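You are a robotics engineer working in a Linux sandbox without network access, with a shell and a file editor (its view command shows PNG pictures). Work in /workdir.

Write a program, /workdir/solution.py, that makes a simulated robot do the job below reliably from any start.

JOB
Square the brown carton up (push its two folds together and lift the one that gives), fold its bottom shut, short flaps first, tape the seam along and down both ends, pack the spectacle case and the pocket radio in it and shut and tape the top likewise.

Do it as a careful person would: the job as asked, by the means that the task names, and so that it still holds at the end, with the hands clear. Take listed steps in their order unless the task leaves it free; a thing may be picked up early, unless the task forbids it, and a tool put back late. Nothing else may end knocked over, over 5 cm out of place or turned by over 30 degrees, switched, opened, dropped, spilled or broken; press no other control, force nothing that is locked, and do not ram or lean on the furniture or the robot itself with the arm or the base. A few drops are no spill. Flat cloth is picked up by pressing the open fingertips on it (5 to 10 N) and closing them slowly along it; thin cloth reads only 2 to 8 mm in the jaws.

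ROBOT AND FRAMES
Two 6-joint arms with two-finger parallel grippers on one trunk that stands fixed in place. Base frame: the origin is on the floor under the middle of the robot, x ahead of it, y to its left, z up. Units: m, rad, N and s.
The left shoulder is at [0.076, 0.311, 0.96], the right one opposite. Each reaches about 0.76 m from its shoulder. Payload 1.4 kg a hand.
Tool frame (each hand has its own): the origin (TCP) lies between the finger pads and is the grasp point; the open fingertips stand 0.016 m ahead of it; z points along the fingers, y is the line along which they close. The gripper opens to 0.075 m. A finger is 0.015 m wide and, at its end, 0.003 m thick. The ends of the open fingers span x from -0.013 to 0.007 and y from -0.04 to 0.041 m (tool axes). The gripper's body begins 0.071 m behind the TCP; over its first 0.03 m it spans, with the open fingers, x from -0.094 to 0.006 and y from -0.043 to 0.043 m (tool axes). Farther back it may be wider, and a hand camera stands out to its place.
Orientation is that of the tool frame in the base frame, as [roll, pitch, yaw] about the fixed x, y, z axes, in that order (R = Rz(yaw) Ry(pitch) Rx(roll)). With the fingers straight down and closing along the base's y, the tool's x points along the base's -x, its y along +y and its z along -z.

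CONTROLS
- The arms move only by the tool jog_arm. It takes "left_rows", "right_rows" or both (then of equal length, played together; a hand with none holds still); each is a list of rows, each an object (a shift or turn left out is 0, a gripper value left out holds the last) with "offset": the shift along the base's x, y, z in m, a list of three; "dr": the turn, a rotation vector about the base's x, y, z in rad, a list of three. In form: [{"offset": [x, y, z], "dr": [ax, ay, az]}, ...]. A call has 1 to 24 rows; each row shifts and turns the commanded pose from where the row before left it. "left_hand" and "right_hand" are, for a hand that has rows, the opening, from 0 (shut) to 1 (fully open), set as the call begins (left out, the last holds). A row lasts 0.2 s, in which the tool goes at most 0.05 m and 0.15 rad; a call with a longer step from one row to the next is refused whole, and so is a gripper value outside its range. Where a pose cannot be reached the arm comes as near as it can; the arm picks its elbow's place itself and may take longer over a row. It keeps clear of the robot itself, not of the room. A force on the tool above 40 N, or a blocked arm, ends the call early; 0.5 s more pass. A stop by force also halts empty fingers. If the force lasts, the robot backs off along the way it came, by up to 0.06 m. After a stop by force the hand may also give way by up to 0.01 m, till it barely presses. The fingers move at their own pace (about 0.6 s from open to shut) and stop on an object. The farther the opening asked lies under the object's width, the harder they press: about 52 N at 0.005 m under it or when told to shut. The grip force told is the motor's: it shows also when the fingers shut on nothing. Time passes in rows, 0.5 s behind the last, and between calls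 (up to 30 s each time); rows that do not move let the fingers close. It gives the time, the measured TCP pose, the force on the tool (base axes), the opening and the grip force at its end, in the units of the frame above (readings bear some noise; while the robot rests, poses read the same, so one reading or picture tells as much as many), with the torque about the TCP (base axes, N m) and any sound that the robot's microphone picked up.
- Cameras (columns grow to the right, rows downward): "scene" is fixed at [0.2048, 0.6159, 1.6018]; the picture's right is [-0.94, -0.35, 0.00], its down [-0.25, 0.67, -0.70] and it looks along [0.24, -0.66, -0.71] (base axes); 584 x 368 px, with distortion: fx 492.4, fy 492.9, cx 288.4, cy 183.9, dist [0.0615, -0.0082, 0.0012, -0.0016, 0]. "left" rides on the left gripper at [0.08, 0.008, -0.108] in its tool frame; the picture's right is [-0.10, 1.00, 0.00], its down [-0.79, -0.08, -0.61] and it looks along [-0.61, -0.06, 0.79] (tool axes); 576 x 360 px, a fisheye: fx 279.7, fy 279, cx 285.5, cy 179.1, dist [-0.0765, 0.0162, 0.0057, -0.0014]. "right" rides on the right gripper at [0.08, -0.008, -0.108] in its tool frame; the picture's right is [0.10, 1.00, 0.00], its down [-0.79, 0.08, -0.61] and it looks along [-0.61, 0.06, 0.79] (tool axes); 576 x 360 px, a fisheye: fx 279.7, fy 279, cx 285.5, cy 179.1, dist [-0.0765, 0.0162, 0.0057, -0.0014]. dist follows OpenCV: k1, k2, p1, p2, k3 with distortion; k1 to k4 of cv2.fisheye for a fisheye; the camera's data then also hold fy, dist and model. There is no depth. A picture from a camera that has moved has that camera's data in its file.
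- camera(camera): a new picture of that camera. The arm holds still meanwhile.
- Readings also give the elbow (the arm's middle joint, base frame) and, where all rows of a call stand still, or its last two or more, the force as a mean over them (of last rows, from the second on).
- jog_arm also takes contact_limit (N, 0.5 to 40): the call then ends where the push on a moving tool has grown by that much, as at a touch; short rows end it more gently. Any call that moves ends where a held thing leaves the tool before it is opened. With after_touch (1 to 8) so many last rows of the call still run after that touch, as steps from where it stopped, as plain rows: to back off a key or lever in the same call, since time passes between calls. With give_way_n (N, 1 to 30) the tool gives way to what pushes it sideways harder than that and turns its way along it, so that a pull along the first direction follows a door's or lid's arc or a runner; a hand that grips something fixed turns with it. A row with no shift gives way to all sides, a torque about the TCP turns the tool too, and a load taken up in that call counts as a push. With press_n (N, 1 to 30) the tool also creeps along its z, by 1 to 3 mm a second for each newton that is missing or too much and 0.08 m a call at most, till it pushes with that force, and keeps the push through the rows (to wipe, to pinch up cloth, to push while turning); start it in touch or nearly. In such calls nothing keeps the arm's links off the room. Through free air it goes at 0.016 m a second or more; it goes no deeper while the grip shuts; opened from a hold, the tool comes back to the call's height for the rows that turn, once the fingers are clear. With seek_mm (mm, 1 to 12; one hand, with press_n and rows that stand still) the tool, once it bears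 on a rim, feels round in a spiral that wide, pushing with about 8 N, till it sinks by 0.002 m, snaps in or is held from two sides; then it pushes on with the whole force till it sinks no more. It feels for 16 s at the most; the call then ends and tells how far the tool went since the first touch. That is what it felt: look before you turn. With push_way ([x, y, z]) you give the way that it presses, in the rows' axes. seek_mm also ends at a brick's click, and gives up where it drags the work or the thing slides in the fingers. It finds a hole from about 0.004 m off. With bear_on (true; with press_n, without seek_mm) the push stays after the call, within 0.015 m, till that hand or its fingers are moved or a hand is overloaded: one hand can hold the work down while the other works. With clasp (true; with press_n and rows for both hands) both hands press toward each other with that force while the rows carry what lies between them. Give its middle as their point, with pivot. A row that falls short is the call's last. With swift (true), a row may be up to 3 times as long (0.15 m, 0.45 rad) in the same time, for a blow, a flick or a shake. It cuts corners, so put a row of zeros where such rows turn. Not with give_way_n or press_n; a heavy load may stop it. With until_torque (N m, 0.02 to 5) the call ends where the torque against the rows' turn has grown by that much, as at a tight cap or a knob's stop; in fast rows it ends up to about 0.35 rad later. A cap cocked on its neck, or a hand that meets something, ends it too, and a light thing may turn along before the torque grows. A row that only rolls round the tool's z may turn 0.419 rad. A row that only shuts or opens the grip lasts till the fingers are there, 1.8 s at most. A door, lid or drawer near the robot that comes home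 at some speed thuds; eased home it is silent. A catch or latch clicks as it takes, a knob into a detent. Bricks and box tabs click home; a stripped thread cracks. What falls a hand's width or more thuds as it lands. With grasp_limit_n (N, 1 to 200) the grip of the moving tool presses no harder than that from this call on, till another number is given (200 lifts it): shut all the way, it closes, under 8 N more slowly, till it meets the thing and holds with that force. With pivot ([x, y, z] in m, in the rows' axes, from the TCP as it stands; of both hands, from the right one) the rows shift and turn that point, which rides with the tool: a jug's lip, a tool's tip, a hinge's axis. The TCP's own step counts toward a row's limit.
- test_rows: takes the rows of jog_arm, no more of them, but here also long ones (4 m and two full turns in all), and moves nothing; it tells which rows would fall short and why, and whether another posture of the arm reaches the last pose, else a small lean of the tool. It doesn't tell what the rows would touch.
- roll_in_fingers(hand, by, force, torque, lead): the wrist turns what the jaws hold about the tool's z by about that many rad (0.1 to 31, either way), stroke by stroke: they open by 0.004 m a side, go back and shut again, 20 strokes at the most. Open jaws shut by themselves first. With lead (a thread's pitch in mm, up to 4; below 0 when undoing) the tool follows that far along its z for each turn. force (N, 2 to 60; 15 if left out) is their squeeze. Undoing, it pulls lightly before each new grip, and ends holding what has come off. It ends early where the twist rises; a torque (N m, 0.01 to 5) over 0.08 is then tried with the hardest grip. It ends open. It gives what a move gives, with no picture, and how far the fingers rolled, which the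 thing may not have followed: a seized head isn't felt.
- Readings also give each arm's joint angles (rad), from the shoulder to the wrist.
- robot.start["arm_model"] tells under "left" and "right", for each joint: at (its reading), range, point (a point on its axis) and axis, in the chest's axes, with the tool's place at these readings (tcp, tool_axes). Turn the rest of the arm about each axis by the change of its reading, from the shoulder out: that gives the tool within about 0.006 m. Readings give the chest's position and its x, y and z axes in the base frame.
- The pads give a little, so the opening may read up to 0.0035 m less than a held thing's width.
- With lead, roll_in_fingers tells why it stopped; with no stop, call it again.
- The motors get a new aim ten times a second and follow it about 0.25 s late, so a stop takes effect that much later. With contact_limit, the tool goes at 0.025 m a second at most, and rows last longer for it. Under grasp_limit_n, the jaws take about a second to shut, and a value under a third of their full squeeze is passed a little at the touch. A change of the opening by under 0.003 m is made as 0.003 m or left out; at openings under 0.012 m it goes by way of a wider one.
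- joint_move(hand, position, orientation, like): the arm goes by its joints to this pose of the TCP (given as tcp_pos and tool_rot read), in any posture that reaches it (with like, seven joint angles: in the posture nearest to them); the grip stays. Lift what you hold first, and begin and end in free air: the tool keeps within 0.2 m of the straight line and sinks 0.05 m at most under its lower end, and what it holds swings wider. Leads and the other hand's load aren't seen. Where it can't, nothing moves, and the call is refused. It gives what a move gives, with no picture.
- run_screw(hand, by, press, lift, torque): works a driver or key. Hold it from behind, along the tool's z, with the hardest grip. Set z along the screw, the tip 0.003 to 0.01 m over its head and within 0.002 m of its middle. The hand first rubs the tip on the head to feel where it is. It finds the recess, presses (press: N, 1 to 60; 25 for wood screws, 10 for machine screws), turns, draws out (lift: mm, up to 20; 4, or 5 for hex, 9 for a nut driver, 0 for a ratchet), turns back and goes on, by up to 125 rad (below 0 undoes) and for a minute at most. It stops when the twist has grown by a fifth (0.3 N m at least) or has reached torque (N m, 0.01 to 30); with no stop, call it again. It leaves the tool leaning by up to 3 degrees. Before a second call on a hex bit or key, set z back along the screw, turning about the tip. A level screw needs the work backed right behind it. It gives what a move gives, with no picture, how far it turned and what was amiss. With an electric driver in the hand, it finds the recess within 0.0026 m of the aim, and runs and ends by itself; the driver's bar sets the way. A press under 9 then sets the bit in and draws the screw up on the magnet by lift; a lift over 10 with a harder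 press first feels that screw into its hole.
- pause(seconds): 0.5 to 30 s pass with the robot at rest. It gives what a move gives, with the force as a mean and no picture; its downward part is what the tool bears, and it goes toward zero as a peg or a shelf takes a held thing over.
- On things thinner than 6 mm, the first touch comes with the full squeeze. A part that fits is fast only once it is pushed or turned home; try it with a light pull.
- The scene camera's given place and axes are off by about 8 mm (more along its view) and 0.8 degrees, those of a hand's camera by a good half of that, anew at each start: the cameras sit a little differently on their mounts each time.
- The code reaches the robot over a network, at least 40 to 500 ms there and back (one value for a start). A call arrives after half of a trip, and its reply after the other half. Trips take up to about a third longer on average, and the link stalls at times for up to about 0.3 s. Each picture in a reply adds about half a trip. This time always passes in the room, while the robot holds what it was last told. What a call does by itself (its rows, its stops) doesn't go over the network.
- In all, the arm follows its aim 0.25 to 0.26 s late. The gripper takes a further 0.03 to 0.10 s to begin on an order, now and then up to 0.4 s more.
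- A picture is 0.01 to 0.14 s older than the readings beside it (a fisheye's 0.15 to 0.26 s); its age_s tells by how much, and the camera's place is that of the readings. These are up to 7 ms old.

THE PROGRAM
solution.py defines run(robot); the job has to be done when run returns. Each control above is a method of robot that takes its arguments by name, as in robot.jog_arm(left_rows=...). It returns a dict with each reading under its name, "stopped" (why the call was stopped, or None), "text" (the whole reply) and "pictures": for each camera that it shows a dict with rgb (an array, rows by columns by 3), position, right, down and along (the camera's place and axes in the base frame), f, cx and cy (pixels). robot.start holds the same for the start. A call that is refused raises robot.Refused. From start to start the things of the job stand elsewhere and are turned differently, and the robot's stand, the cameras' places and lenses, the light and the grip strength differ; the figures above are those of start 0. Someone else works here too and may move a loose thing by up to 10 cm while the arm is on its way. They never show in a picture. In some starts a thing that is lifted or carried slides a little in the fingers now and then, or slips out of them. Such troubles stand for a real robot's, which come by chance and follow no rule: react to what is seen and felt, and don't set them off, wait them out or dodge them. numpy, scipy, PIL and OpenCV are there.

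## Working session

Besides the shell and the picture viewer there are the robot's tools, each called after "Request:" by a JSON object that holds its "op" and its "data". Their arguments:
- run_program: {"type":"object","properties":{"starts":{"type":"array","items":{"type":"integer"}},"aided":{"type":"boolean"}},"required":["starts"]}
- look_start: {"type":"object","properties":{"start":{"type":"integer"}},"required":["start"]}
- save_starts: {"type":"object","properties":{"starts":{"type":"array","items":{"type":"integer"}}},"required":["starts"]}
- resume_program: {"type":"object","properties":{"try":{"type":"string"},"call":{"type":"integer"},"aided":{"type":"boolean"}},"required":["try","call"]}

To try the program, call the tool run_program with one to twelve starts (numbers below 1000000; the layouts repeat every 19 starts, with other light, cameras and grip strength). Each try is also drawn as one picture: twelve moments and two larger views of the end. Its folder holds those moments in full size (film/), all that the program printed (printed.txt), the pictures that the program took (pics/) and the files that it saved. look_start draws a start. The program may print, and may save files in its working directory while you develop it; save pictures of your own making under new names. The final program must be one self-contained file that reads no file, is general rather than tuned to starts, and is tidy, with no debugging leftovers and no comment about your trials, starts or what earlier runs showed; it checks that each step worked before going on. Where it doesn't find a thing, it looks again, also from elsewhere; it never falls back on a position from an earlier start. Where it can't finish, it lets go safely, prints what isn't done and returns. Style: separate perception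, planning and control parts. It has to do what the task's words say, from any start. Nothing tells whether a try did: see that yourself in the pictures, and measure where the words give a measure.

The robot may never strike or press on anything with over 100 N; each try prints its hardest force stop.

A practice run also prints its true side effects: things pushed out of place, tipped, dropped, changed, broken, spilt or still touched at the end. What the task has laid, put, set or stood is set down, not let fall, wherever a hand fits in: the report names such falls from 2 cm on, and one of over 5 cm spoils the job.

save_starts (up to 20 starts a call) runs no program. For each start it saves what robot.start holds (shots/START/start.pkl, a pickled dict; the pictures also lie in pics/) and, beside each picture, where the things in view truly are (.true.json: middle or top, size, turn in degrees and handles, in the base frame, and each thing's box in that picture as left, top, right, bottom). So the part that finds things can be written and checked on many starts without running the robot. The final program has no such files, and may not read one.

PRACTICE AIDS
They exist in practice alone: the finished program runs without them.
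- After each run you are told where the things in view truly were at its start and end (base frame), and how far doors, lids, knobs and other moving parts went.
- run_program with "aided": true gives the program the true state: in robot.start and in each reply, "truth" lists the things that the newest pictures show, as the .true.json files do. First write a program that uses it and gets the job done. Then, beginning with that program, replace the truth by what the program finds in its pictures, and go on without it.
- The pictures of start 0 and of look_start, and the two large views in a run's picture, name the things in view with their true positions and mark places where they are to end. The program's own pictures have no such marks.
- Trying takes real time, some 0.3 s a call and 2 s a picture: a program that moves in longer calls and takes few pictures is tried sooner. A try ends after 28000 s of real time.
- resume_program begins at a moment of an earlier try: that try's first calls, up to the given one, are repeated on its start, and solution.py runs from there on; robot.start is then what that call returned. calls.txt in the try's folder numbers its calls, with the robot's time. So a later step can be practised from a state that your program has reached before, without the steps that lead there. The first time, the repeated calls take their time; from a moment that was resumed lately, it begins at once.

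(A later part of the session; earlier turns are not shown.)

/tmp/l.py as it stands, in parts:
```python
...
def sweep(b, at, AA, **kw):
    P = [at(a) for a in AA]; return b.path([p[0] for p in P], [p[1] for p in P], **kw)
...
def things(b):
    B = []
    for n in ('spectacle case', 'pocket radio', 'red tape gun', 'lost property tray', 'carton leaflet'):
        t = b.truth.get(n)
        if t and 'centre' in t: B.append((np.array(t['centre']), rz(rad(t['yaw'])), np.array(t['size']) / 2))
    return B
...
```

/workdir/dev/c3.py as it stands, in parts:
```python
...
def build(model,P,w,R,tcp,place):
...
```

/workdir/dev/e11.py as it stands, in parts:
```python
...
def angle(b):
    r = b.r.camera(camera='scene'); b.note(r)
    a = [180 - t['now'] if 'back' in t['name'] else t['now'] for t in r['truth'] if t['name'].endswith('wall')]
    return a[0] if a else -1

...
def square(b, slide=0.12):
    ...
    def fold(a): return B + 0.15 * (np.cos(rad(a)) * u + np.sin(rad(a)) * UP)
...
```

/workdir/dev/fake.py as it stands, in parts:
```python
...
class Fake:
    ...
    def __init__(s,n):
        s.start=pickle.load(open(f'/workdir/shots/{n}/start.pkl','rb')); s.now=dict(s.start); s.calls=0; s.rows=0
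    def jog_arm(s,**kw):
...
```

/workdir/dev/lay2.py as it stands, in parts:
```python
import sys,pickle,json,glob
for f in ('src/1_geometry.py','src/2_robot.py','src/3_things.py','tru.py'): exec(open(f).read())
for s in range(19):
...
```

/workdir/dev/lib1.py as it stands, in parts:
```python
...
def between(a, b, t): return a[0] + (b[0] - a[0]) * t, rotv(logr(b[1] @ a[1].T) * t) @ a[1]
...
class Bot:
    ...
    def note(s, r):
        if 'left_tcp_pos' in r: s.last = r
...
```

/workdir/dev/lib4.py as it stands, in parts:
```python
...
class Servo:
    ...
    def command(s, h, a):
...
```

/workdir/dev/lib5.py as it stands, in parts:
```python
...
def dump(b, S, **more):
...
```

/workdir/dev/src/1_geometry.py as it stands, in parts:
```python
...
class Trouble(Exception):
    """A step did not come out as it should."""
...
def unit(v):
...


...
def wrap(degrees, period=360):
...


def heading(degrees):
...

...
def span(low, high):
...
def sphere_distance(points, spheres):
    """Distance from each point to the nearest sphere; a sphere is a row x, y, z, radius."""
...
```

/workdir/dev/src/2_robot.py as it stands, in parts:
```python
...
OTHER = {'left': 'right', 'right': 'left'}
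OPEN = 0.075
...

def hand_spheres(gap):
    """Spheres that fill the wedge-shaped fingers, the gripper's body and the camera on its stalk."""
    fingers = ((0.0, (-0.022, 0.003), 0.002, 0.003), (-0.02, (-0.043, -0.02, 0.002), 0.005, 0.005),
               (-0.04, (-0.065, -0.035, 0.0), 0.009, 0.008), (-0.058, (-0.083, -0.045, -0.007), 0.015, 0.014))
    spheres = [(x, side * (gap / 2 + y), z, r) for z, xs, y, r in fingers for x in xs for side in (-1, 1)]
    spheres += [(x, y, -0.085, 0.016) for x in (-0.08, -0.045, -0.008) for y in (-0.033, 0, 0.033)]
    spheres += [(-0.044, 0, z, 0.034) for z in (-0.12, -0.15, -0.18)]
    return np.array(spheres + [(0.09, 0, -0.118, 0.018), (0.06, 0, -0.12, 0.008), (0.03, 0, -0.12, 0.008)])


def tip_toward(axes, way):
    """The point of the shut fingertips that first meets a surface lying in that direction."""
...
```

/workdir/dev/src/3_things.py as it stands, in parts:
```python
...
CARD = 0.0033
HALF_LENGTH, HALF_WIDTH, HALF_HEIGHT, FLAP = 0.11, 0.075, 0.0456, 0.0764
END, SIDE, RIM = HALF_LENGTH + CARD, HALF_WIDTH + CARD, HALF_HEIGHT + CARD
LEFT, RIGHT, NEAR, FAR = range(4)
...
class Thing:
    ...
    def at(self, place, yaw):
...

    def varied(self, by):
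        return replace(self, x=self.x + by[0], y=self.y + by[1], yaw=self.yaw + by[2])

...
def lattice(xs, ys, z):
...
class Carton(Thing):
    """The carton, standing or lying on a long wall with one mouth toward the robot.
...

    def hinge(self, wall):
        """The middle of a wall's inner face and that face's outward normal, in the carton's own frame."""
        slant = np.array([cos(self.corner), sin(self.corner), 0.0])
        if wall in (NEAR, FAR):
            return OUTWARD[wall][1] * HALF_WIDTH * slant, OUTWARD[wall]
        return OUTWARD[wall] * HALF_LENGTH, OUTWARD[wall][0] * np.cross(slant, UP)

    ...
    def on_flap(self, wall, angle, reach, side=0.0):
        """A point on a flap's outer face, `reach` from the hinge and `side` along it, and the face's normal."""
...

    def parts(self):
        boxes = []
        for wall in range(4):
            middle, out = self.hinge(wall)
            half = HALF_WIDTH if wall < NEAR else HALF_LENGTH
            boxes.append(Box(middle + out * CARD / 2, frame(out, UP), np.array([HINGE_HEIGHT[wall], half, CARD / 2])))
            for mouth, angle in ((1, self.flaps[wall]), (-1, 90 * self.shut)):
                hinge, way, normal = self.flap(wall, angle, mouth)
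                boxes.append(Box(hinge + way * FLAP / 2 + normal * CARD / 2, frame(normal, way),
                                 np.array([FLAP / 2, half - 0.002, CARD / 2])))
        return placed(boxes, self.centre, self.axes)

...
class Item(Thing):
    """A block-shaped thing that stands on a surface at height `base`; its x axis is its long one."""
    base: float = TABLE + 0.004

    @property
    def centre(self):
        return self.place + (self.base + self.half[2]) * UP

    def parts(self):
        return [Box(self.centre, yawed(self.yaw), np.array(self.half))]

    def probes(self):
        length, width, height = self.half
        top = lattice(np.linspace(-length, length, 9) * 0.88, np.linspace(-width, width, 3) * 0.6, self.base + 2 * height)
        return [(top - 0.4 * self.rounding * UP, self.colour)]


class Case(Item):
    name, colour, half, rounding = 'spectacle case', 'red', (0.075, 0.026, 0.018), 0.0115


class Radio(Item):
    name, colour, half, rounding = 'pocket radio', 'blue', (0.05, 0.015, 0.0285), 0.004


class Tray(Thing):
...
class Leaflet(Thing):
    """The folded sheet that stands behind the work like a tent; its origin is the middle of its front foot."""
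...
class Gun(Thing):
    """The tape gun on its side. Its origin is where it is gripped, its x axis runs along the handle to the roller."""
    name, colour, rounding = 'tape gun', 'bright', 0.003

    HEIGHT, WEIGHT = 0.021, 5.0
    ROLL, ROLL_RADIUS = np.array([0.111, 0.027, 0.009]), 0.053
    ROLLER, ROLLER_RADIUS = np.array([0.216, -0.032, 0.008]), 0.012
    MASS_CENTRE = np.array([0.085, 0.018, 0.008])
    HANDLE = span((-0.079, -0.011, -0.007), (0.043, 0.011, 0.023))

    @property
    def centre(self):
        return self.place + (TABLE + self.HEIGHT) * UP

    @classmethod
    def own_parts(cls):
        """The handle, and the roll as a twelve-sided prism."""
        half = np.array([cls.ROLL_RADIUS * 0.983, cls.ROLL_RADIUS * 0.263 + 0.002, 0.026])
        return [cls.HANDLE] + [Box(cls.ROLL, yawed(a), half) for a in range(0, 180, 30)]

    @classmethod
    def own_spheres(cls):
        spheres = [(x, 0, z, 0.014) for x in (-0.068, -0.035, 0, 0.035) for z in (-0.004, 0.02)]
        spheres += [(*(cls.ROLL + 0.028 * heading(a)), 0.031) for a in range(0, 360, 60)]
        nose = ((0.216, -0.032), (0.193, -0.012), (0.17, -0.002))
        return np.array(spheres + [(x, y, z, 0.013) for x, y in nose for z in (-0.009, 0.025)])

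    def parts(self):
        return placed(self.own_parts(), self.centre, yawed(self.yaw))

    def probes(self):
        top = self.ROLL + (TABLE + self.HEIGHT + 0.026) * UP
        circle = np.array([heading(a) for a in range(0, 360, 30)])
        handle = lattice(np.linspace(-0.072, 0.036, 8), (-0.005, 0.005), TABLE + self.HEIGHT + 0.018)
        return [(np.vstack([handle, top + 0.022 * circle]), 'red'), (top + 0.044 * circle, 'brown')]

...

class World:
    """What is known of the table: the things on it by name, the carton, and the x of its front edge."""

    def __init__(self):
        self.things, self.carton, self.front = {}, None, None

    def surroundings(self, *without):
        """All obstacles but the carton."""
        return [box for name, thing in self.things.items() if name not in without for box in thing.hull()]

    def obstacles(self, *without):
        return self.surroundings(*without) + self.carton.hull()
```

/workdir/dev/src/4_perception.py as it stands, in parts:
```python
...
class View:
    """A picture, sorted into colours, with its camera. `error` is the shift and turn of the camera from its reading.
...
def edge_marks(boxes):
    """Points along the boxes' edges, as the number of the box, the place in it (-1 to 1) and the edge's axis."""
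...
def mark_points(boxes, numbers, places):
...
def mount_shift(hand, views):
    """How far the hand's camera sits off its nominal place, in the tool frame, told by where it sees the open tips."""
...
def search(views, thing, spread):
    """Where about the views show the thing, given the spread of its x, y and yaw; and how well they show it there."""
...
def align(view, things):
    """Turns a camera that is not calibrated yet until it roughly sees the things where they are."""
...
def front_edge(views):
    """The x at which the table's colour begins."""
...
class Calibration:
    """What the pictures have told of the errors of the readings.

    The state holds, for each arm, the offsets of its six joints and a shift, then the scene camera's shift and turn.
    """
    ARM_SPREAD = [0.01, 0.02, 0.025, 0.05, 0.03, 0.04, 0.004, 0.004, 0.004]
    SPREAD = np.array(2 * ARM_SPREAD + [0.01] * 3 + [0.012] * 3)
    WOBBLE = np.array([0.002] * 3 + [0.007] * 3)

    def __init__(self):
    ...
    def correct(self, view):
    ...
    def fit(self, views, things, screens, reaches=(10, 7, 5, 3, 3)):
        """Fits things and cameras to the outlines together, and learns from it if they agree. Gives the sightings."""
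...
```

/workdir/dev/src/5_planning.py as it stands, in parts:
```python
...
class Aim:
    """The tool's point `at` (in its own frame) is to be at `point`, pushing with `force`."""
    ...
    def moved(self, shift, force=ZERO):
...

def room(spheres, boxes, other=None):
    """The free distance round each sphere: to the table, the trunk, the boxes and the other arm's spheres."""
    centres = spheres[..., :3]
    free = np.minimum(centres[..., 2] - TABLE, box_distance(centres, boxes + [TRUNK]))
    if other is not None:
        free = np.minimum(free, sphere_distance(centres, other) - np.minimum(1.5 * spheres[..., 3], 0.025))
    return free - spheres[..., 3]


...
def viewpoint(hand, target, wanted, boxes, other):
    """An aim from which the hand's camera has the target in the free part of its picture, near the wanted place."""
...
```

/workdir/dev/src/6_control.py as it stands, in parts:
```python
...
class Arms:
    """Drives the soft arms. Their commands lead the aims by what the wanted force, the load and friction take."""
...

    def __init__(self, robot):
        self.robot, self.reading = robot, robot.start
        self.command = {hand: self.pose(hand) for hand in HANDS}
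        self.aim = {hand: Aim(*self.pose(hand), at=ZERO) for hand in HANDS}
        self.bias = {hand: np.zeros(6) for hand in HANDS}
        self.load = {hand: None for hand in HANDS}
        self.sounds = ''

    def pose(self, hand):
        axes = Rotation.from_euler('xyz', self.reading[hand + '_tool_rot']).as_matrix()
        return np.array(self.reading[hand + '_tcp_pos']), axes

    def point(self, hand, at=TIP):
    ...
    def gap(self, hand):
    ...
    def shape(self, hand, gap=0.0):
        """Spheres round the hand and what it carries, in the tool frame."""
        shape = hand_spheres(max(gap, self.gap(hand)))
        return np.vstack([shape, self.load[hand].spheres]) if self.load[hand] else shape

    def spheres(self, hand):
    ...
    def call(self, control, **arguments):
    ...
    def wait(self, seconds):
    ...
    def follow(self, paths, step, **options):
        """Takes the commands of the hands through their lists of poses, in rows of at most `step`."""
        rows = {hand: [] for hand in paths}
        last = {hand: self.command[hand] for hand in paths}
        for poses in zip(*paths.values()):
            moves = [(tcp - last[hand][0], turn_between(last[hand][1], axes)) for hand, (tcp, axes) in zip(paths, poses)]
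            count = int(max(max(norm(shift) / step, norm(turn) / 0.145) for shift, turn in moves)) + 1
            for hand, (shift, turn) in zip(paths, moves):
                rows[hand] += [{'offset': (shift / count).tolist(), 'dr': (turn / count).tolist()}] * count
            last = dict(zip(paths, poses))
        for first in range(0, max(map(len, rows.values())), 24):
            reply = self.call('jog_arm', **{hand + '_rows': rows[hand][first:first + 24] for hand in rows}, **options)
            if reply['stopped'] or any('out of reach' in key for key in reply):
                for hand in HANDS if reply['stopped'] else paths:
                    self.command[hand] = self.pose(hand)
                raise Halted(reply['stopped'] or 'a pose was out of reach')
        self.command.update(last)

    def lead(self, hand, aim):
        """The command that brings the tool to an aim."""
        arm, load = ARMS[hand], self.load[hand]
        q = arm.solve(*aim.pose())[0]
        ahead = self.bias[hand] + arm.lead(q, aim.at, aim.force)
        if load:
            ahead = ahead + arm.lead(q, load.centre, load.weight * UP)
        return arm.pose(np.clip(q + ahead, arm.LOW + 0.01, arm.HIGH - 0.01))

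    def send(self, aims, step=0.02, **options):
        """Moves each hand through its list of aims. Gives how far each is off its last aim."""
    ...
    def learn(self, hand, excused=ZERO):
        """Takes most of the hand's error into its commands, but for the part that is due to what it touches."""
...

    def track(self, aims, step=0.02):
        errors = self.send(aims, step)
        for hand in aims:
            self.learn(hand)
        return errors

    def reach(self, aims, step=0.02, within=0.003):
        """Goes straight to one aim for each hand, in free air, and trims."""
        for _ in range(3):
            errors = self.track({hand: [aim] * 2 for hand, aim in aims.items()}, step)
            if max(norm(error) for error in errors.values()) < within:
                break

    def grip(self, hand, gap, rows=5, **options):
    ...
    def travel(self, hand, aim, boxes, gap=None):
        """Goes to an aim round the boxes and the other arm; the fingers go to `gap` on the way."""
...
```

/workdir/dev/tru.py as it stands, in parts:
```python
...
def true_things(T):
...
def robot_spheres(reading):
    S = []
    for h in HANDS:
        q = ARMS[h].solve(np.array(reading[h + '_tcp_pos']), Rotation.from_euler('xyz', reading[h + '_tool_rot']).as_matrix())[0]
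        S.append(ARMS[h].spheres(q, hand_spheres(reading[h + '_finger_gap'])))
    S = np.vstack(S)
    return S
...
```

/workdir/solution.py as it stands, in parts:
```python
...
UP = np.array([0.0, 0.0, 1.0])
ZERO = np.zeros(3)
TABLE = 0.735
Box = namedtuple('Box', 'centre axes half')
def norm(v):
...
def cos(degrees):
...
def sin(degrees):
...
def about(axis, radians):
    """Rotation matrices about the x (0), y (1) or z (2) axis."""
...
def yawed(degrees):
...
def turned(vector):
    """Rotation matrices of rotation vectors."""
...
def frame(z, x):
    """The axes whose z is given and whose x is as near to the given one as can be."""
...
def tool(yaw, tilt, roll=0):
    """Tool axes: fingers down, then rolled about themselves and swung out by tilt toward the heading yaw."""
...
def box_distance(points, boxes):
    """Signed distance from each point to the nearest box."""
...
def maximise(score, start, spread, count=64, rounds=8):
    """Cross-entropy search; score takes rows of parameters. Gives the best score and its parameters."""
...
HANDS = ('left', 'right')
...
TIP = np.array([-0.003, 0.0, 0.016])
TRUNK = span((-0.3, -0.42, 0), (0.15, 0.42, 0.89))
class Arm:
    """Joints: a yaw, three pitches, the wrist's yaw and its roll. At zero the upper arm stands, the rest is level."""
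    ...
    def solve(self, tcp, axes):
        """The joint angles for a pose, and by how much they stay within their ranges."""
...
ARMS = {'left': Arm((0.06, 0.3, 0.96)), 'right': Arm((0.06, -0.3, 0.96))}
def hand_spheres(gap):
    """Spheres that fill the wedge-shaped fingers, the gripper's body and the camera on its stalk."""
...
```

View /workdir/start0/pics/000_scene.png

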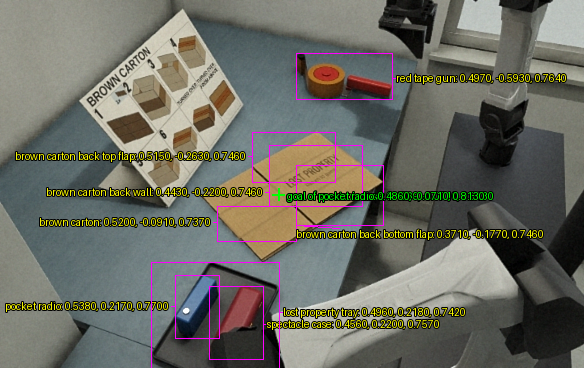

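```bash
cd /workdir/dev/src
python - <<'EOF'
import re
s=open('3_things.py').read()
s=s.replace('''    def parts(self):
        return [Box(self.centre, yawed(self.yaw), np.array(self.half))]

    def probes(self):
        length, width, height = self.half
        top = lattice(np.linspace(-length, length, 9) * 0.88, np.linspace(-width, width, 3) * 0.6, self.base + 2 * height)
        return [(top - 0.4 * self.rounding * UP, self.colour)]
''','''    @classmethod
    def own_spheres(cls):
        length, width, height = cls.half
        radius = min(width, height)
        corners = np.vstack([lattice(np.linspace(-1, 1, 4), (-1, 1), z) for z in (-1, 1)]) * np.subtract(cls.half, radius)
        return np.unique(np.column_stack([corners, np.full(len(corners), radius)]), axis=0)

    def parts(self):
        return [Box(self.centre, yawed(self.yaw), np.array(self.half))]

    def probes(self):
        top = lattice(np.linspace(-0.88, 0.88, 9), (-0.6, 0, 0.6), 2) * self.half
        return [(top + (self.base - 0.4 * self.rounding) * UP, self.colour)]
''')
s=s.replace('''    base: float = TABLE + 0.004

''','''    base: float = TABLE + 0.004

    WEIGHT, MASS_CENTRE = 1.2, ZERO

''')
s=s.replace("    name, colour, half, rounding = 'spectacle case', 'red', (0.075, 0.026, 0.018), 0.0115\n","    name, colour, half, rounding, width = 'spectacle case', 'red', (0.075, 0.026, 0.018), 0.0115, 0.052\n")
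s=s.replace("    name, colour, half, rounding = 'pocket radio', 'blue', (0.05, 0.015, 0.0285), 0.004\n","    name, colour, half, rounding, width = 'pocket radio', 'blue', (0.05, 0.015, 0.0285), 0.004, 0.03\n")
s=s.replace("    name, colour, rounding = 'tape gun', 'bright', 0.003\n","    name, colour, rounding, width = 'tape gun', 'bright', 0.003, 0.022\n")
s=s[:s.index('class World:')]+'''class World:
    """What is known of the table: the things on it by name, and the x of its front edge."""

    def __init__(self):
        self.things, self.front = {}, None

    @property
    def carton(self):
        return self.things[Carton.name]

    def put(self, thing):
        self.things[thing.name] = thing

    def obstacles(self, *without):
        return [box for name, thing in self.things.items() if name not in without for box in thing.hull()]

    def surroundings(self, *without):
        """All obstacles but the carton."""
        return self.obstacles(Carton.name, *without)


'''
s=s.replace('''    def hinge(self, wall):''','''    def folded(self, angles):
        """The carton with some of its flaps, given by wall, at other angles."""
        return replace(self, flaps=tuple(angles.get(wall, angle) for wall, angle in enumerate(self.flaps)))

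    def hinge(self, wall):''')
open('3_things.py','w').write(s)

s=open('6_control.py').read()
s=s.replace('''    def __init__(self, robot):
        self.robot, self.reading = robot, robot.start
        self.command = {hand: self.pose(hand) for hand in HANDS}
''','''    def __init__(self, robot, calibration):
        self.robot, self.calibration, self.reading = robot, calibration, robot.start
        self.command = {hand: self.read_pose(hand) for hand in HANDS}
''')
s=s.replace('''    def pose(self, hand):
        axes = Rotation.from_euler('xyz', self.reading[hand + '_tool_rot']).as_matrix()
        return np.array(self.reading[hand + '_tcp_pos']), axes
''','''    def read_pose(self, hand):
        axes = Rotation.from_euler('xyz', self.reading[hand + '_tool_rot']).as_matrix()
        return np.array(self.reading[hand + '_tcp_pos']), axes

    def read_joints(self, hand):
        return ARMS[hand].solve(*self.read_pose(hand))[0]

    def pose(self, hand):
        offsets, shift = self.calibration.offsets(hand)
        tcp, axes = ARMS[hand].pose(self.read_joints(hand) + offsets)
        return tcp + shift, axes
''')
s=s.replace("                    self.command[hand] = self.pose(hand)\n","                    self.command[hand] = self.read_pose(hand)\n")
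s=s.replace('''        q = arm.solve(*aim.pose())[0]
        ahead = self.bias[hand] + arm.lead(q, aim.at, aim.force)
''','''        offsets, shift = self.calibration.offsets(hand)
        q = arm.solve(*aim.moved(-shift).pose())[0]
        ahead = self.bias[hand] - offsets + arm.lead(q, aim.at, aim.force)
''')
s=s.replace('''        shape = hand_spheres(max(gap, self.gap(hand)))
        return np.vstack([shape, self.load[hand].spheres]) if self.load[hand] else shape
''','''        return self.load[hand].shape() if self.load[hand] else hand_spheres(max(gap, self.gap(hand)))
''')
s=s.replace("arm.lead(q, load.centre, load.weight * UP)","arm.lead(q, load.in_tool(load.kind.MASS_CENTRE), load.kind.WEIGHT * UP)")
open('6_control.py','w').write(s)
EOF
cat >> 5_planning.py <<'EOF'
def ease(hand, tcp, axes, scenes, shape, other=None):
    """How easily a hand takes a row of poses, each among its own boxes: 1 is ample, below 0 it cannot."""
    q, margin = ARMS[hand].solve(tcp, axes)
    spheres = ARMS[hand].spheres(q, shape)
    free = np.stack([room(spheres[..., k, :, :], boxes, other) for k, boxes in enumerate(scenes)], -2)
    from_tips = np.r_[norm((shape[:, :3] - TIP) * [1, 0, 1]), np.ones(len(Arm.LINK_RADII))]
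    return np.minimum(np.minimum(margin / 0.35, (free / np.minimum(0.25 * from_tips, 0.02)).min(-1)), 1.2)


def overall(eases):
    return eases.min(-1) + 0.1 * eases.mean(-1)


ATTITUDES = np.array([tool(yaw, tilt, roll) for yaw in range(0, 360, 20) for tilt in (10, 28, 46, 64, 80)
                      for roll in range(0, 360, 30)])


def attitude(hand, points, scenes, other=None, steadiness=0.15):
    """The easiest axes for a shut hand whose tip goes through the points, as a function of the share of the way."""
    points, shape = np.array(points), hand_spheres(0)

    def rate(axes):
        return overall(ease(hand, points - axes @ TIP, axes, scenes, shape, other))

    def varied(seed, p, shares):
        return turned(p[..., None, 3:] * (2 * shares[:, None] - 1)) @ turned(p[..., None, :3]) @ seed

    seeds = ATTITUDES[:, None].repeat(len(points), 1)
    seeds = seeds[np.argsort(-ARMS[hand].solve(points - seeds @ TIP, seeds)[1].min(-1))[:300]]
    scores, shares, best = rate(seeds), np.linspace(0, 1, len(points)), []
    for _ in range(3):
        seed = seeds[np.argmax(scores), 0]
        scores[(seeds[:, 0] * seed).sum((1, 2)) > 2.2] = -np.inf
        best.append((*maximise(lambda p: rate(varied(seed, p, shares)) - steadiness * norm(p[:, 3:]), np.zeros(6),
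                               [0.2] * 3 + [0.12] * 3), seed))
    score, p, seed = max(best, key=lambda found: found[0])
    note('attitude', hand, score)
    return lambda share: varied(seed, p, np.clip([share], 0, 1))[0]


def footing(carton, world):
    """How well a carton is placed: 1 if it is well on the table and clear of the other things, below 0 if it is not."""
    hull = carton.hull()[0]
    edges = mark_points([hull], *edge_marks([Box(ZERO, np.eye(3), hull.half / 6)])[:2])
    overhang = 0.05 if carton.lying else -0.008
    return min(box_distance(edges, world.surroundings()).min() / 0.02, (edges[:, 0].min() + overhang - world.front) / 0.01)


class Squaring:
    """The aims that raise the walls of a lying carton: the left hand backs its left fold, the right drives the other."""
    SLIDE = 0.12
    TIP_CORNERS = lattice((-0.013, 0.007), (-0.003, 0.003), 0.016)

    def __init__(self, carton):
        self.carton, self.along = carton, carton.along
        self.left_fold = carton.place + TABLE * UP - (HALF_LENGTH + HALF_WIDTH * cos(carton.corner)) * self.along

    def right_fold(self, corner):
        return self.left_fold + 2 * (HALF_LENGTH + HALF_WIDTH * cos(corner)) * self.along + 2 * HALF_WIDTH * sin(corner) * UP

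    def shifted(self, by):
        return Squaring(self.carton.at(self.carton.place + by * self.along, self.carton.yaw))

    def raised(self, corner):
        """The carton with its left fold where it is and its walls at another angle."""
        place = self.left_fold + (HALF_LENGTH + HALF_WIDTH * cos(corner)) * self.along
        return replace(self.carton.at(place, self.carton.yaw), corner=corner)

    def nudge(self, point, side, swing, tilt, lean, force):
        """The tips' lowest corner is at the point's height and their leading corner over it."""
        axes = tool(self.carton.yaw + 90 - side * swing, tilt) @ about(0, np.radians(side * lean))
        corners = self.TIP_CORNERS @ axes.T
        leading = corners[np.argmax(corners @ (side * self.along + 0.3 * UP))]
        return Aim(point - [leading[0], leading[1], corners[:, 2].min()] + axes @ TIP, axes, force)

    def backing(self, corner, off=0.0, up=0.0, force=ZERO):
        point = self.left_fold - off * self.along + up * UP
        return self.nudge(point, 1, 10, 5, np.interp(corner, [20, 90], [33, 42]), force)

    def prising(self, corner, off=0.0, up=0.002, force=ZERO):
        """The tips' corner on the right fold, low enough for a push toward the left fold to lift it."""
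        share = np.clip((corner - 15) / 30, 0, 1)
        point = self.right_fold(corner) + off * self.along + (up - 0.005 * min(1, corner / 10)) * UP
        return self.nudge(point, -1, 30 * (1 - share), 28 + 4 * share, 15 + 27 * share, force)

    def ramping(self, corner, off=0.0, up=0.0, force=ZERO):
        """The sloping back of the shut fingers under the raised right fold."""
        lean = np.interp(corner, [12, 95, 125], [28, 0, -5])
        axes = frame(-UP * cos(lean) - self.along * sin(lean) + 0.3 * self.carton.across, self.along)
        point = self.right_fold(corner) + (off + 0.002) * self.along + (2 * CARD + up) * UP
        return Aim(point, axes, force, np.array([-0.031, 0, -0.001]))

    def ease(self, boxes):
        slid = self.shifted(self.SLIDE)
        stations = {'left': [self.backing(0, 0.02), self.backing(90), slid.backing(90)],
                    'right': [self.prising(0, 0.02), self.prising(14, 0.035), self.ramping(12, 0.025), self.ramping(50),
                              self.ramping(90), slid.ramping(90), slid.ramping(135)]}
        worst = np.inf
        for hand, aims in stations.items():
            q, margin = ARMS[hand].solve(*map(np.array, zip(*(aim.pose() for aim in aims))))
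            spheres = ARMS[hand].spheres(q, hand_spheres(0))
            free = box_distance(spheres[..., :3], boxes + [TRUNK]) - spheres[..., 3]
            worst = min(worst, margin.min() / 0.25, free.min() / 0.018)
        return worst


def squaring_place(world):
    """The nearest place at which the flat carton can be squared with ease."""
    carton, boxes = world.carton, world.surroundings()

    def rate(x, y, yaw):
        there = carton.at((x, y), yaw)
        way = norm(there.place - carton.place) + 0.003 * abs(yaw - carton.yaw)
        return min(Squaring(there).ease(boxes), footing(there, world), 1) - 0.8 * way

    score, best = maximise(lambda p: np.array([rate(*row) for row in p]), [min(carton.x, 0.48), carton.y, -90],
                           [0.025, 0.03, 8], 40, 6)
    note('squaring place', score, best, rate(carton.x, carton.y, carton.yaw))
    return carton if rate(carton.x, carton.y, carton.yaw) > 0.7 * score else carton.at(best, best[2])


@dataclass(frozen=True, eq=False)
class Grasp:
    """How the tool sits on a kind of thing: the TCP and the tool's axes in the thing's own frame."""
    kind: type
    point: np.ndarray
    axes: np.ndarray

    def in_tool(self, points):
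        return (points - self.point) @ self.axes

    def shape(self):
        """Spheres round the hand and the thing, in the tool frame."""
        spheres = self.kind.own_spheres()
        spheres[:, :3] = self.in_tool(spheres[:, :3])
        return np.vstack([hand_spheres(self.kind.width), spheres])

    def on(self, thing, up=0.0, force=ZERO):
        """The aim that holds the thing where it is, or above that."""
        return Aim(thing.centre + up * UP, yawed(thing.yaw) @ self.axes, force, self.in_tool(ZERO))


CARRYING = Grasp(Gun, ZERO, tool(0, 20))
TAPING = Grasp(Gun, ZERO, tool(0, 10, 180))


def poses_of(aims):
    return tuple(map(np.array, zip(*(aim.pose() for aim in aims))))


class Seam:
    """The way of the tape over a standing carton, from its right end to its left.

    A station is the roller's place along the carton and above its top, and the dip of the gun's nose.
    """
    WALL, OVER, LOW = END + Gun.ROLLER_RADIUS, Gun.ROLLER_RADIUS, -0.045
    START = [(0.175, -0.01, 80), (0.155, LOW, 80), (WALL, LOW, 80), (WALL, 0.0, 80), (0.07, OVER, 72)]
    MIDDLE = [(0.03, OVER, 52), (-0.02, OVER, 40)]
    FINISH = [(-0.07, OVER, 35), (-0.11, OVER, 30), (-WALL, -0.01, 28), (-WALL, LOW, 28), (-WALL, LOW, 56)]

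    def __init__(self, carton):
        self.carton, self.along = carton, carton.along

    def rolling(self, along, up, dip, push=0.0, lift=0.0, grasp=TAPING):
        gun = frame(-self.carton.across, self.along * cos(dip) - UP * sin(dip))
        return Aim(self.carton.top + along * self.along + up * UP, gun @ grasp.axes, push * self.along + lift * UP,
                   grasp.in_tool(Gun.ROLLER))

    def pressing(self, up=0.0, force=ZERO):
        """The left hand's open fingers on both long flaps."""
        return Aim(self.carton.top - 0.025 * self.along + up * UP, tool(self.carton.yaw, 38), force)

    def swept(self, stations):
        """Spheres round the right arm and the gun at the stations."""
        q = ARMS['right'].solve(*poses_of([self.rolling(*station) for station in stations]))[0]
        return ARMS['right'].spheres(q, TAPING.shape()).reshape(-1, 4)

    def ease(self, boxes):
        aims = [self.rolling(*station) for station in self.START + self.MIDDLE + self.FINISH]
        taping = ease('right', *poses_of(aims), [boxes] * len(aims), TAPING.shape())
        pressing = ease('left', *poses_of([self.pressing(), self.pressing(0.07)]), [boxes] * 2, hand_spheres(0.05),
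                        self.swept(self.START))
        return min(taping.min(), pressing.min())

    def steadying(self, boxes):
        """Where the left fingertips can hold the carton down, near its middle and clear of the tape gun's finish."""
        carton, other, shape = self.carton, self.swept(self.FINISH), hand_spheres(0)

        def aims(p):
            offsets = np.clip(p[:, :2], [-0.085, 0], [0.07, 0.06])
            points = carton.top + offsets @ np.array([self.along, carton.across]) + 0.002 * UP
            return points, tool(carton.yaw + p[:, 2], p[:, 3], p[:, 4]), np.abs(offsets) @ [1.5, 4]

        def rate(p):
            points, axes, aside = aims(p)
            eases = ease('left', (points - axes @ TIP)[:, None], axes[:, None], [boxes + carton.hull()], shape, other)
            return np.minimum(eases[:, 0], 1) - aside - 0.3 * axes[:, 2, 2]

        score, best = max((maximise(rate, [-0.04, 0.03, swing, 45, roll], [0.04, 0.03, 25, 12, 35], 80, 10)
                           for swing, roll in ((-30, 0), (-50, 60), (-50, -60))), key=lambda found: found[0])
        points, axes, _ = aims(best[None])
        note('steadying', score, best)
        return Aim(points[0], axes[0])


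FOLDING_YAW = -80.0


def taping_place(carton, world):
    """Where, and how turned, the standing carton is best taped; its flaps are folded at the same place."""
    boxes = world.surroundings(Gun.name)
    shut = carton.folded(dict.fromkeys(range(4), 90))

    def rate(x, y, yaw):
        there = shut.at((x, y), yaw)
        placing = min(footing(shut.at((x, y), turn), world) for turn in (yaw, FOLDING_YAW))
        return min(Seam(there).ease(boxes), placing, 1) - 1.5 * np.hypot(x - 0.44, y + 0.14) - 0.005 * abs(yaw + 47)

    score, best = maximise(lambda p: np.array([rate(*row) for row in p]), [0.45, -0.16, -47], [0.025, 0.04, 6], 32, 5)
    note('taping place', score, best)
    return carton.at(best, best[2])


def parking_place(gun, work, world):
    """Where the tape gun can be laid down from the carrying grasp and taken in the taping grasp, clear of the work."""
    boxes = world.obstacles(Gun.name, Carton.name)

    def rate(x, y, yaw):
        there = gun.at((x, y), yaw)
        aims = [grasp.on(there, up) for grasp in (CARRYING, TAPING) for up in (0, 0.09)]
        spheres = Gun.own_spheres()[:, :3] @ yawed(yaw).T + there.centre
        clear = min(norm((spheres - work.place)[:, :2]).min() - 0.17, box_distance(spheres, boxes).min() - 0.02,
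                    x - world.front - 0.04) / 0.05
        eases = ease('right', *poses_of(aims), [boxes] * len(aims), hand_spheres(0.055))
        return min(eases.min(), clear, 1) - norm(there.place - gun.place) - 0.002 * abs(yaw - gun.yaw)

    score, best = maximise(lambda p: np.array([rate(*row) for row in p]), [gun.x, gun.y - 0.03, 55], [0.03, 0.04, 15], 40, 6)
    note('parking place', score, best)
    return gun.at(best, best[2])


def packed(item, carton):
    """The item in its place in the carton: toward the right end, so that the left flap can be bent well in."""
    along, across = {Case.name: (0.032, 0.025), Radio.name: (0.035, -0.029)}[item.name]
    place = carton.place + along * carton.along + across * carton.across
    return replace(item.at(place, carton.yaw), base=TABLE + 2 * CARD)


def packing_grasp(item, carton, world):
    """The easiest grasp of the left hand for taking the item and standing it in the carton, and the half turns between."""
    boxes, target = world.surroundings(item.name), packed(item, carton)
    scenes, shape = [boxes, boxes, boxes + carton.parts(), boxes + carton.parts()], hand_spheres(item.width + 0.012)

    def grasps(p, flip):
        points = np.clip(p[:, :1], -0.03, 0.03) * [1, 0, 0] + (item.half[2] - 0.013) * UP
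        return points, tool(0, np.clip(p[:, 1], -35, 35), flip)

    def rate(p, flip, turn):
        points, axes = grasps(p, flip)
        stations = [(item.centre, item.yaw), (item.centre + 0.1 * UP, item.yaw),
                    (target.centre + 0.17 * UP, target.yaw + turn), (target.centre, target.yaw + turn)]
        tcp = np.stack([centre + points @ yawed(yaw).T for centre, yaw in stations], 1)
        eases = ease('left', tcp, np.stack([yawed(yaw) @ axes for _, yaw in stations], 1), scenes, shape)
        return overall(eases) - 3 * np.abs(p[:, 0])

    score, p, flip, turn = max(((*maximise(lambda p: rate(p, flip, turn), [0, 0], [0.02, 20], 48, 5), flip, turn)
                                for flip in (0, 180) for turn in (0, 180)), key=lambda found: found[0])
    points, axes = grasps(p[None], flip)
    note('packing grasp', score, p, flip, turn)
    return Grasp(type(item), points[0], axes[0]), turn


EOF
```

```text
(no output)
```

```bash
cd /workdir/dev/src; python - <<'EOF'
s=open('5_planning.py').read()
s=s.replace("ARMS[hand].solve(*map(np.array, zip(*(aim.pose() for aim in aims))))","ARMS[hand].solve(*poses_of(aims))")
s=s.replace('''def poses_of(aims):
    return tuple(map(np.array, zip(*(aim.pose() for aim in aims))))


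''','')
s=s.replace('''def room(spheres''','''def poses_of(aims):
    return tuple(map(np.array, zip(*(aim.pose() for aim in aims))))


def room(spheres''')
s=s.replace('''        spheres = Gun.own_spheres()[:, :3] @ yawed(yaw).T + there.centre
        clear = min(norm((spheres - work.place)[:, :2]).min() - 0.17, box_distance(spheres, boxes).min() - 0.02,
                    x - world.front - 0.04) / 0.05
''','''        way = np.array([body @ yawed(on.yaw).T + on.centre for on in (gun.toward(there, t) for t in (0.3, 0.6, 1))])
        clear = min((norm((way[-1] - work.place)[:, :2]).min() - 0.17) / 0.05, box_distance(way, boxes).min() / 0.04,
                    (x - world.front - 0.04) / 0.05)
''')
s=s.replace("    boxes = world.obstacles(Gun.name, Carton.name)\n","    boxes, body = world.surroundings(Gun.name), Gun.own_spheres()[:, :3]\n")
open('5_planning.py','w').write(s)
s=open('3_things.py').read()
s=s.replace('''    def varied(self, by):
        return replace(self, x=self.x + by[0]''','''    def toward(self, other, share):
        return self.at(self.place + share * (other.place - self.place), self.yaw + share * (other.yaw - self.yaw))

    def apart(self, other):
        """How far the other lies from this one, a degree of turn counting as two millimetres."""
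        return np.hypot(norm(other.place - self.place), 0.002 * (other.yaw - self.yaw))

    def varied(self, by):
        return replace(self, x=self.x + by[0]''')
open('3_things.py','w').write(s)

s=open('6_control.py').read()
s=s.replace('''    def read_pose(self, hand):
        axes = Rotation.from_euler('xyz', self.reading[hand + '_tool_rot']).as_matrix()
        return np.array(self.reading[hand + '_tcp_pos']), axes

    def read_joints(self, hand):
        return ARMS[hand].solve(*self.read_pose(hand))[0]

''','')
s=s.replace("self.read_pose(hand)","read_pose(self.reading, hand)").replace("self.read_joints(hand)","read_joints(self.reading, hand)")
s=s.replace('''    def track(self, aims, step=0.02):
        errors = self.send(aims, step)
        for hand in aims:
            self.learn(hand)
        return errors
''','''    def sweep(self, aims_at, values, step=0.02):
        """Moves the hands through the aims that a function gives them for each of the values."""
        stations = [aims_at(value) for value in values]
        return self.send({hand: [aims[hand] for aims in stations] for hand in stations[0]}, step)

    def track(self, aims_at, values, step=0.02, feel=ZERO):
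        """Sweeps and learns; in the direction `feel` the hands' places are left to what they touch."""
        errors = self.sweep(aims_at, values, step)
        for hand, error in errors.items():
            self.learn(hand, feel * (error @ feel))
        return errors
''')
s=s.replace("self.track({hand: [aim] * 2 for hand, aim in aims.items()}, step)","self.track(lambda _: aims, range(2), step)")
s=s.rstrip('\n')+'''


class Eyes:
    """Takes the pictures and keeps the world up to date with them."""

    def __init__(self, arms, world):
        self.arms, self.world, self.calibration, self.tints = arms, world, arms.calibration, {}

    def view(self, name, picture, reading):
        joints = {hand: read_joints(reading, hand) for hand in HANDS}
        robot = np.vstack([ARMS[hand].spheres(joints[hand], self.arms.shape(hand)) for hand in HANDS])
        view = View(name, picture, joints.get(name), robot, self.tints.get(name))
        self.tints[name] = view.tint
        return self.calibration.correct(view)

    def shoot(self, names=HANDS + ('scene',)):
        self.arms.wait(0.5)
        return [self.view(name, self.arms.call('camera', camera=name)['pictures'][name], self.arms.reading)
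                for name in names]

    def first_views(self):
        """New views and those from the start; the open fingers in them tell where the hands' cameras sit."""
        start = self.arms.robot.start
        views = self.shoot()
        views += [self.view(name, picture, start) for name, picture in start['pictures'].items()]
        for hand in HANDS:
            self.calibration.mount[hand] = mount_shift(hand, [view for view in views if view.name == hand])
        return [self.calibration.correct(view) for view in views]

    def survey(self, views):
        """Looks for all things anywhere on the table. Tells whether those of the job were found."""
        things = [search(views, Carton(0.48, -0.2, -90, corner=2), (0.2, 0.35, 90))[0],
                  search(views, Gun(0.48, -0.45, 0), (0.2, 0.45, 180))[0]]
        for view in views:
            if view.name in HANDS:
                align(view, things)
        things = [sighting.thing for sighting in self.calibration.fit(views, things, [], (14, 10, 7, 5, 3, 3))]
        views = [self.calibration.correct(view) for view in views]
        radio = search(views, Radio(0.48, 0.15, 0), (0.2, 0.3, 90))[0]
        things += [radio, search(views, Case(radio.x, radio.y, radio.yaw), (0.2, 0.2, 90))[0]]
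        sightings = self.calibration.fit(views, things, [])
        carton, gun, radio, case = (sighting.thing for sighting in sightings)
        tray = search(views, Tray(*(radio.place + case.place)[:2] / 2, case.yaw), (0.06, 0.06, 30))[0]
        leaflet = search(views, Leaflet(0.7, -0.15, -90), (0.18, 0.3, 40))[0]
        carton = carton.at(carton.place, wrap(carton.yaw + 90, 180) - 90)
        for thing in (carton, gun.at(gun.place, wrap(gun.yaw)), radio, case, tray, leaflet):
            self.world.put(thing)
        self.world.front = front_edge(views)
        note('survey', [s.agreement for s in sightings], self.world.things, self.world.front)
        return all(sighting.agreement > 0.45 for sighting in sightings)

    def locate(self, name, views):
        """Fits a thing where it should be, else near there. Tells whether it was found."""
        thing, screens = self.world.things[name], self.world.obstacles(name)
        for spread in (None, (0.12, 0.12, 35)):
            views = [self.calibration.correct(view) for view in views]
            guess = search(views, thing, spread)[0] if spread else thing
            sighting = self.calibration.fit(views, [guess], screens, (20, 14, 9, 6, 4, 3))[0]
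            note('locate', name, sighting.agreement, sighting.doubt, sighting.thing)
            if sighting.agreement > 0.6 and sighting.doubt < 0.006:
                self.world.put(sighting.thing)
                return True
        return False


'''
open('6_control.py','w').write(s)
s=open('2_robot.py').read()
s=s.replace('''def hand_spheres(gap):''','''def read_pose(reading, hand):
    return np.array(reading[hand + '_tcp_pos']), Rotation.from_euler('xyz', reading[hand + '_tool_rot']).as_matrix()


def read_joints(reading, hand):
    return ARMS[hand].solve(*read_pose(reading, hand))[0]


def hand_spheres(gap):''')
open('2_robot.py','w').write(s)
EOF
cat > 7_skills.py <<'EOF'
# ======================================================================================================================
# Skills
# ======================================================================================================================
SIDES = {'left': -1, 'right': 1}
Stroke = namedtuple('Stroke', 'wall side angle force')


class Worker:
    """The single things that the robot can do at this table. Each looks before it touches and checks what came of it."""

    def __init__(self, robot):
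        self.world, self.arms = World(), Arms(robot, Calibration())
        self.eyes = Eyes(self.arms, self.world)
        self.holding = {}

    # ---------------------------------------------------------------------------------------------- going and looking
    def go(self, aims, gap=None, boxes=None):
        """Takes the hands to their aims, first the one whose aim is freer of the other arm."""
        def freedom(hand):
            spheres = ARMS[hand].spheres(ARMS[hand].solve(*aims[hand].pose())[0], self.arms.shape(hand))
            return room(spheres, [], self.arms.spheres(OTHER[hand]))[spheres[:, 2] > TABLE + 0.06].min()

        for hand in sorted(aims, key=freedom, reverse=True):
            self.arms.travel(hand, aims[hand], boxes or self.world.obstacles(), gap)

    def survey(self):
        unseen = [span((0.2, -0.9, 0.7), (1.2, 0.6, 0.81)), span((0.57, -0.9, 0.7), (1.2, 0.6, 1.01))]
        views = []
        for eyes, targets in ((((0.27, 0.15, 1.15), (0.27, -0.42, 1.15)), (0.03, -0.4)),
                              (((0.33, 0.0, 1.1), (0.35, -0.6, 1.1)), (0.12, -0.55)),
                              (((0.35, 0.33, 1.1), (0.3, -0.22, 1.12)), (0.22, -0.22))):
            for hand, eye, y in zip(HANDS, eyes, targets):
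                aim = viewpoint(hand, np.array([0.5, y, TABLE]), np.array(eye), unseen, self.arms.spheres(OTHER[hand]))
                self.go({hand: aim}, OPEN, unseen)
            views += self.eyes.shoot() if views else self.eyes.first_views()
            if self.eyes.survey(views):
                return
        raise Trouble('not all things of the job were found')

    def inspect(self, name):
        """Finds a thing anew, with the free hands' cameras taken to one pair of good viewpoints after another."""
        target, boxes = self.world.things[name].centre, self.world.obstacles()
        free = [hand for hand in HANDS if hand not in self.holding and not self.arms.load[hand]]
        for offset in ((-0.17, 0.2, 0.24), (-0.05, 0.24, 0.2), (-0.2, 0.13, 0.32)):
            for hand in free:
                eye = target + np.array(offset) * [1, -SIDES[hand], 1]
                if norm((target - ARMS[hand].base)[1:2]) < 0.6:
                    self.go({hand: viewpoint(hand, target, eye, boxes, self.arms.spheres(OTHER[hand]))})
            if self.eyes.locate(name, self.eyes.shoot()):
                return
        raise Trouble(f'the {name} is not to be seen as it should be')

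    def check(self, name):
        """Finds a thing anew, from where the cameras are if that will do. Gives it."""
        if not self.eyes.locate(name, self.eyes.shoot()):
            self.inspect(name)
        return self.world.things[name]

    def approach(self, name, plan, gap):
        """Takes the hands to the first aims of a plan for a thing, anew if the thing proves to be elsewhere.

        The plan gives those aims and the rest of itself; this gives that rest.
        """
        confirmed = None
        for _ in range(5):
            thing = self.world.things[name]
            aims, rest = plan(thing)
            self.go(aims, gap)
            if self.holding or self.eyes.locate(name, self.eyes.shoot()) or thing is confirmed:
                if thing.apart(self.world.things[name]) < 0.02:
                    return rest
            else:
                self.inspect(name)
                confirmed = self.world.things[name]
        raise Trouble(f'the {name} does not stay where it is')

    # ---------------------------------------------------------------------------------------------------- squaring up
    def drag(self, target):
        """Slides the flat carton to a place under two fingertips."""
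        def spot(hand, carton):
            return carton.place + SIDES[hand] * 0.12 * carton.along + (TABLE + 3 * CARD) * UP

        def plan(carton):
            boxes = self.world.surroundings()
            axes = {hand: attitude(hand, [spot(hand, on) + 0.002 * UP for on in (carton, target)], [boxes] * 2, tilt=30)
                    for hand in HANDS}
            return {hand: Aim(spot(hand, carton) + 0.05 * UP, axes[hand](0)) for hand in HANDS}, axes

        def aims_at(share, up=0.0, force=6.0):
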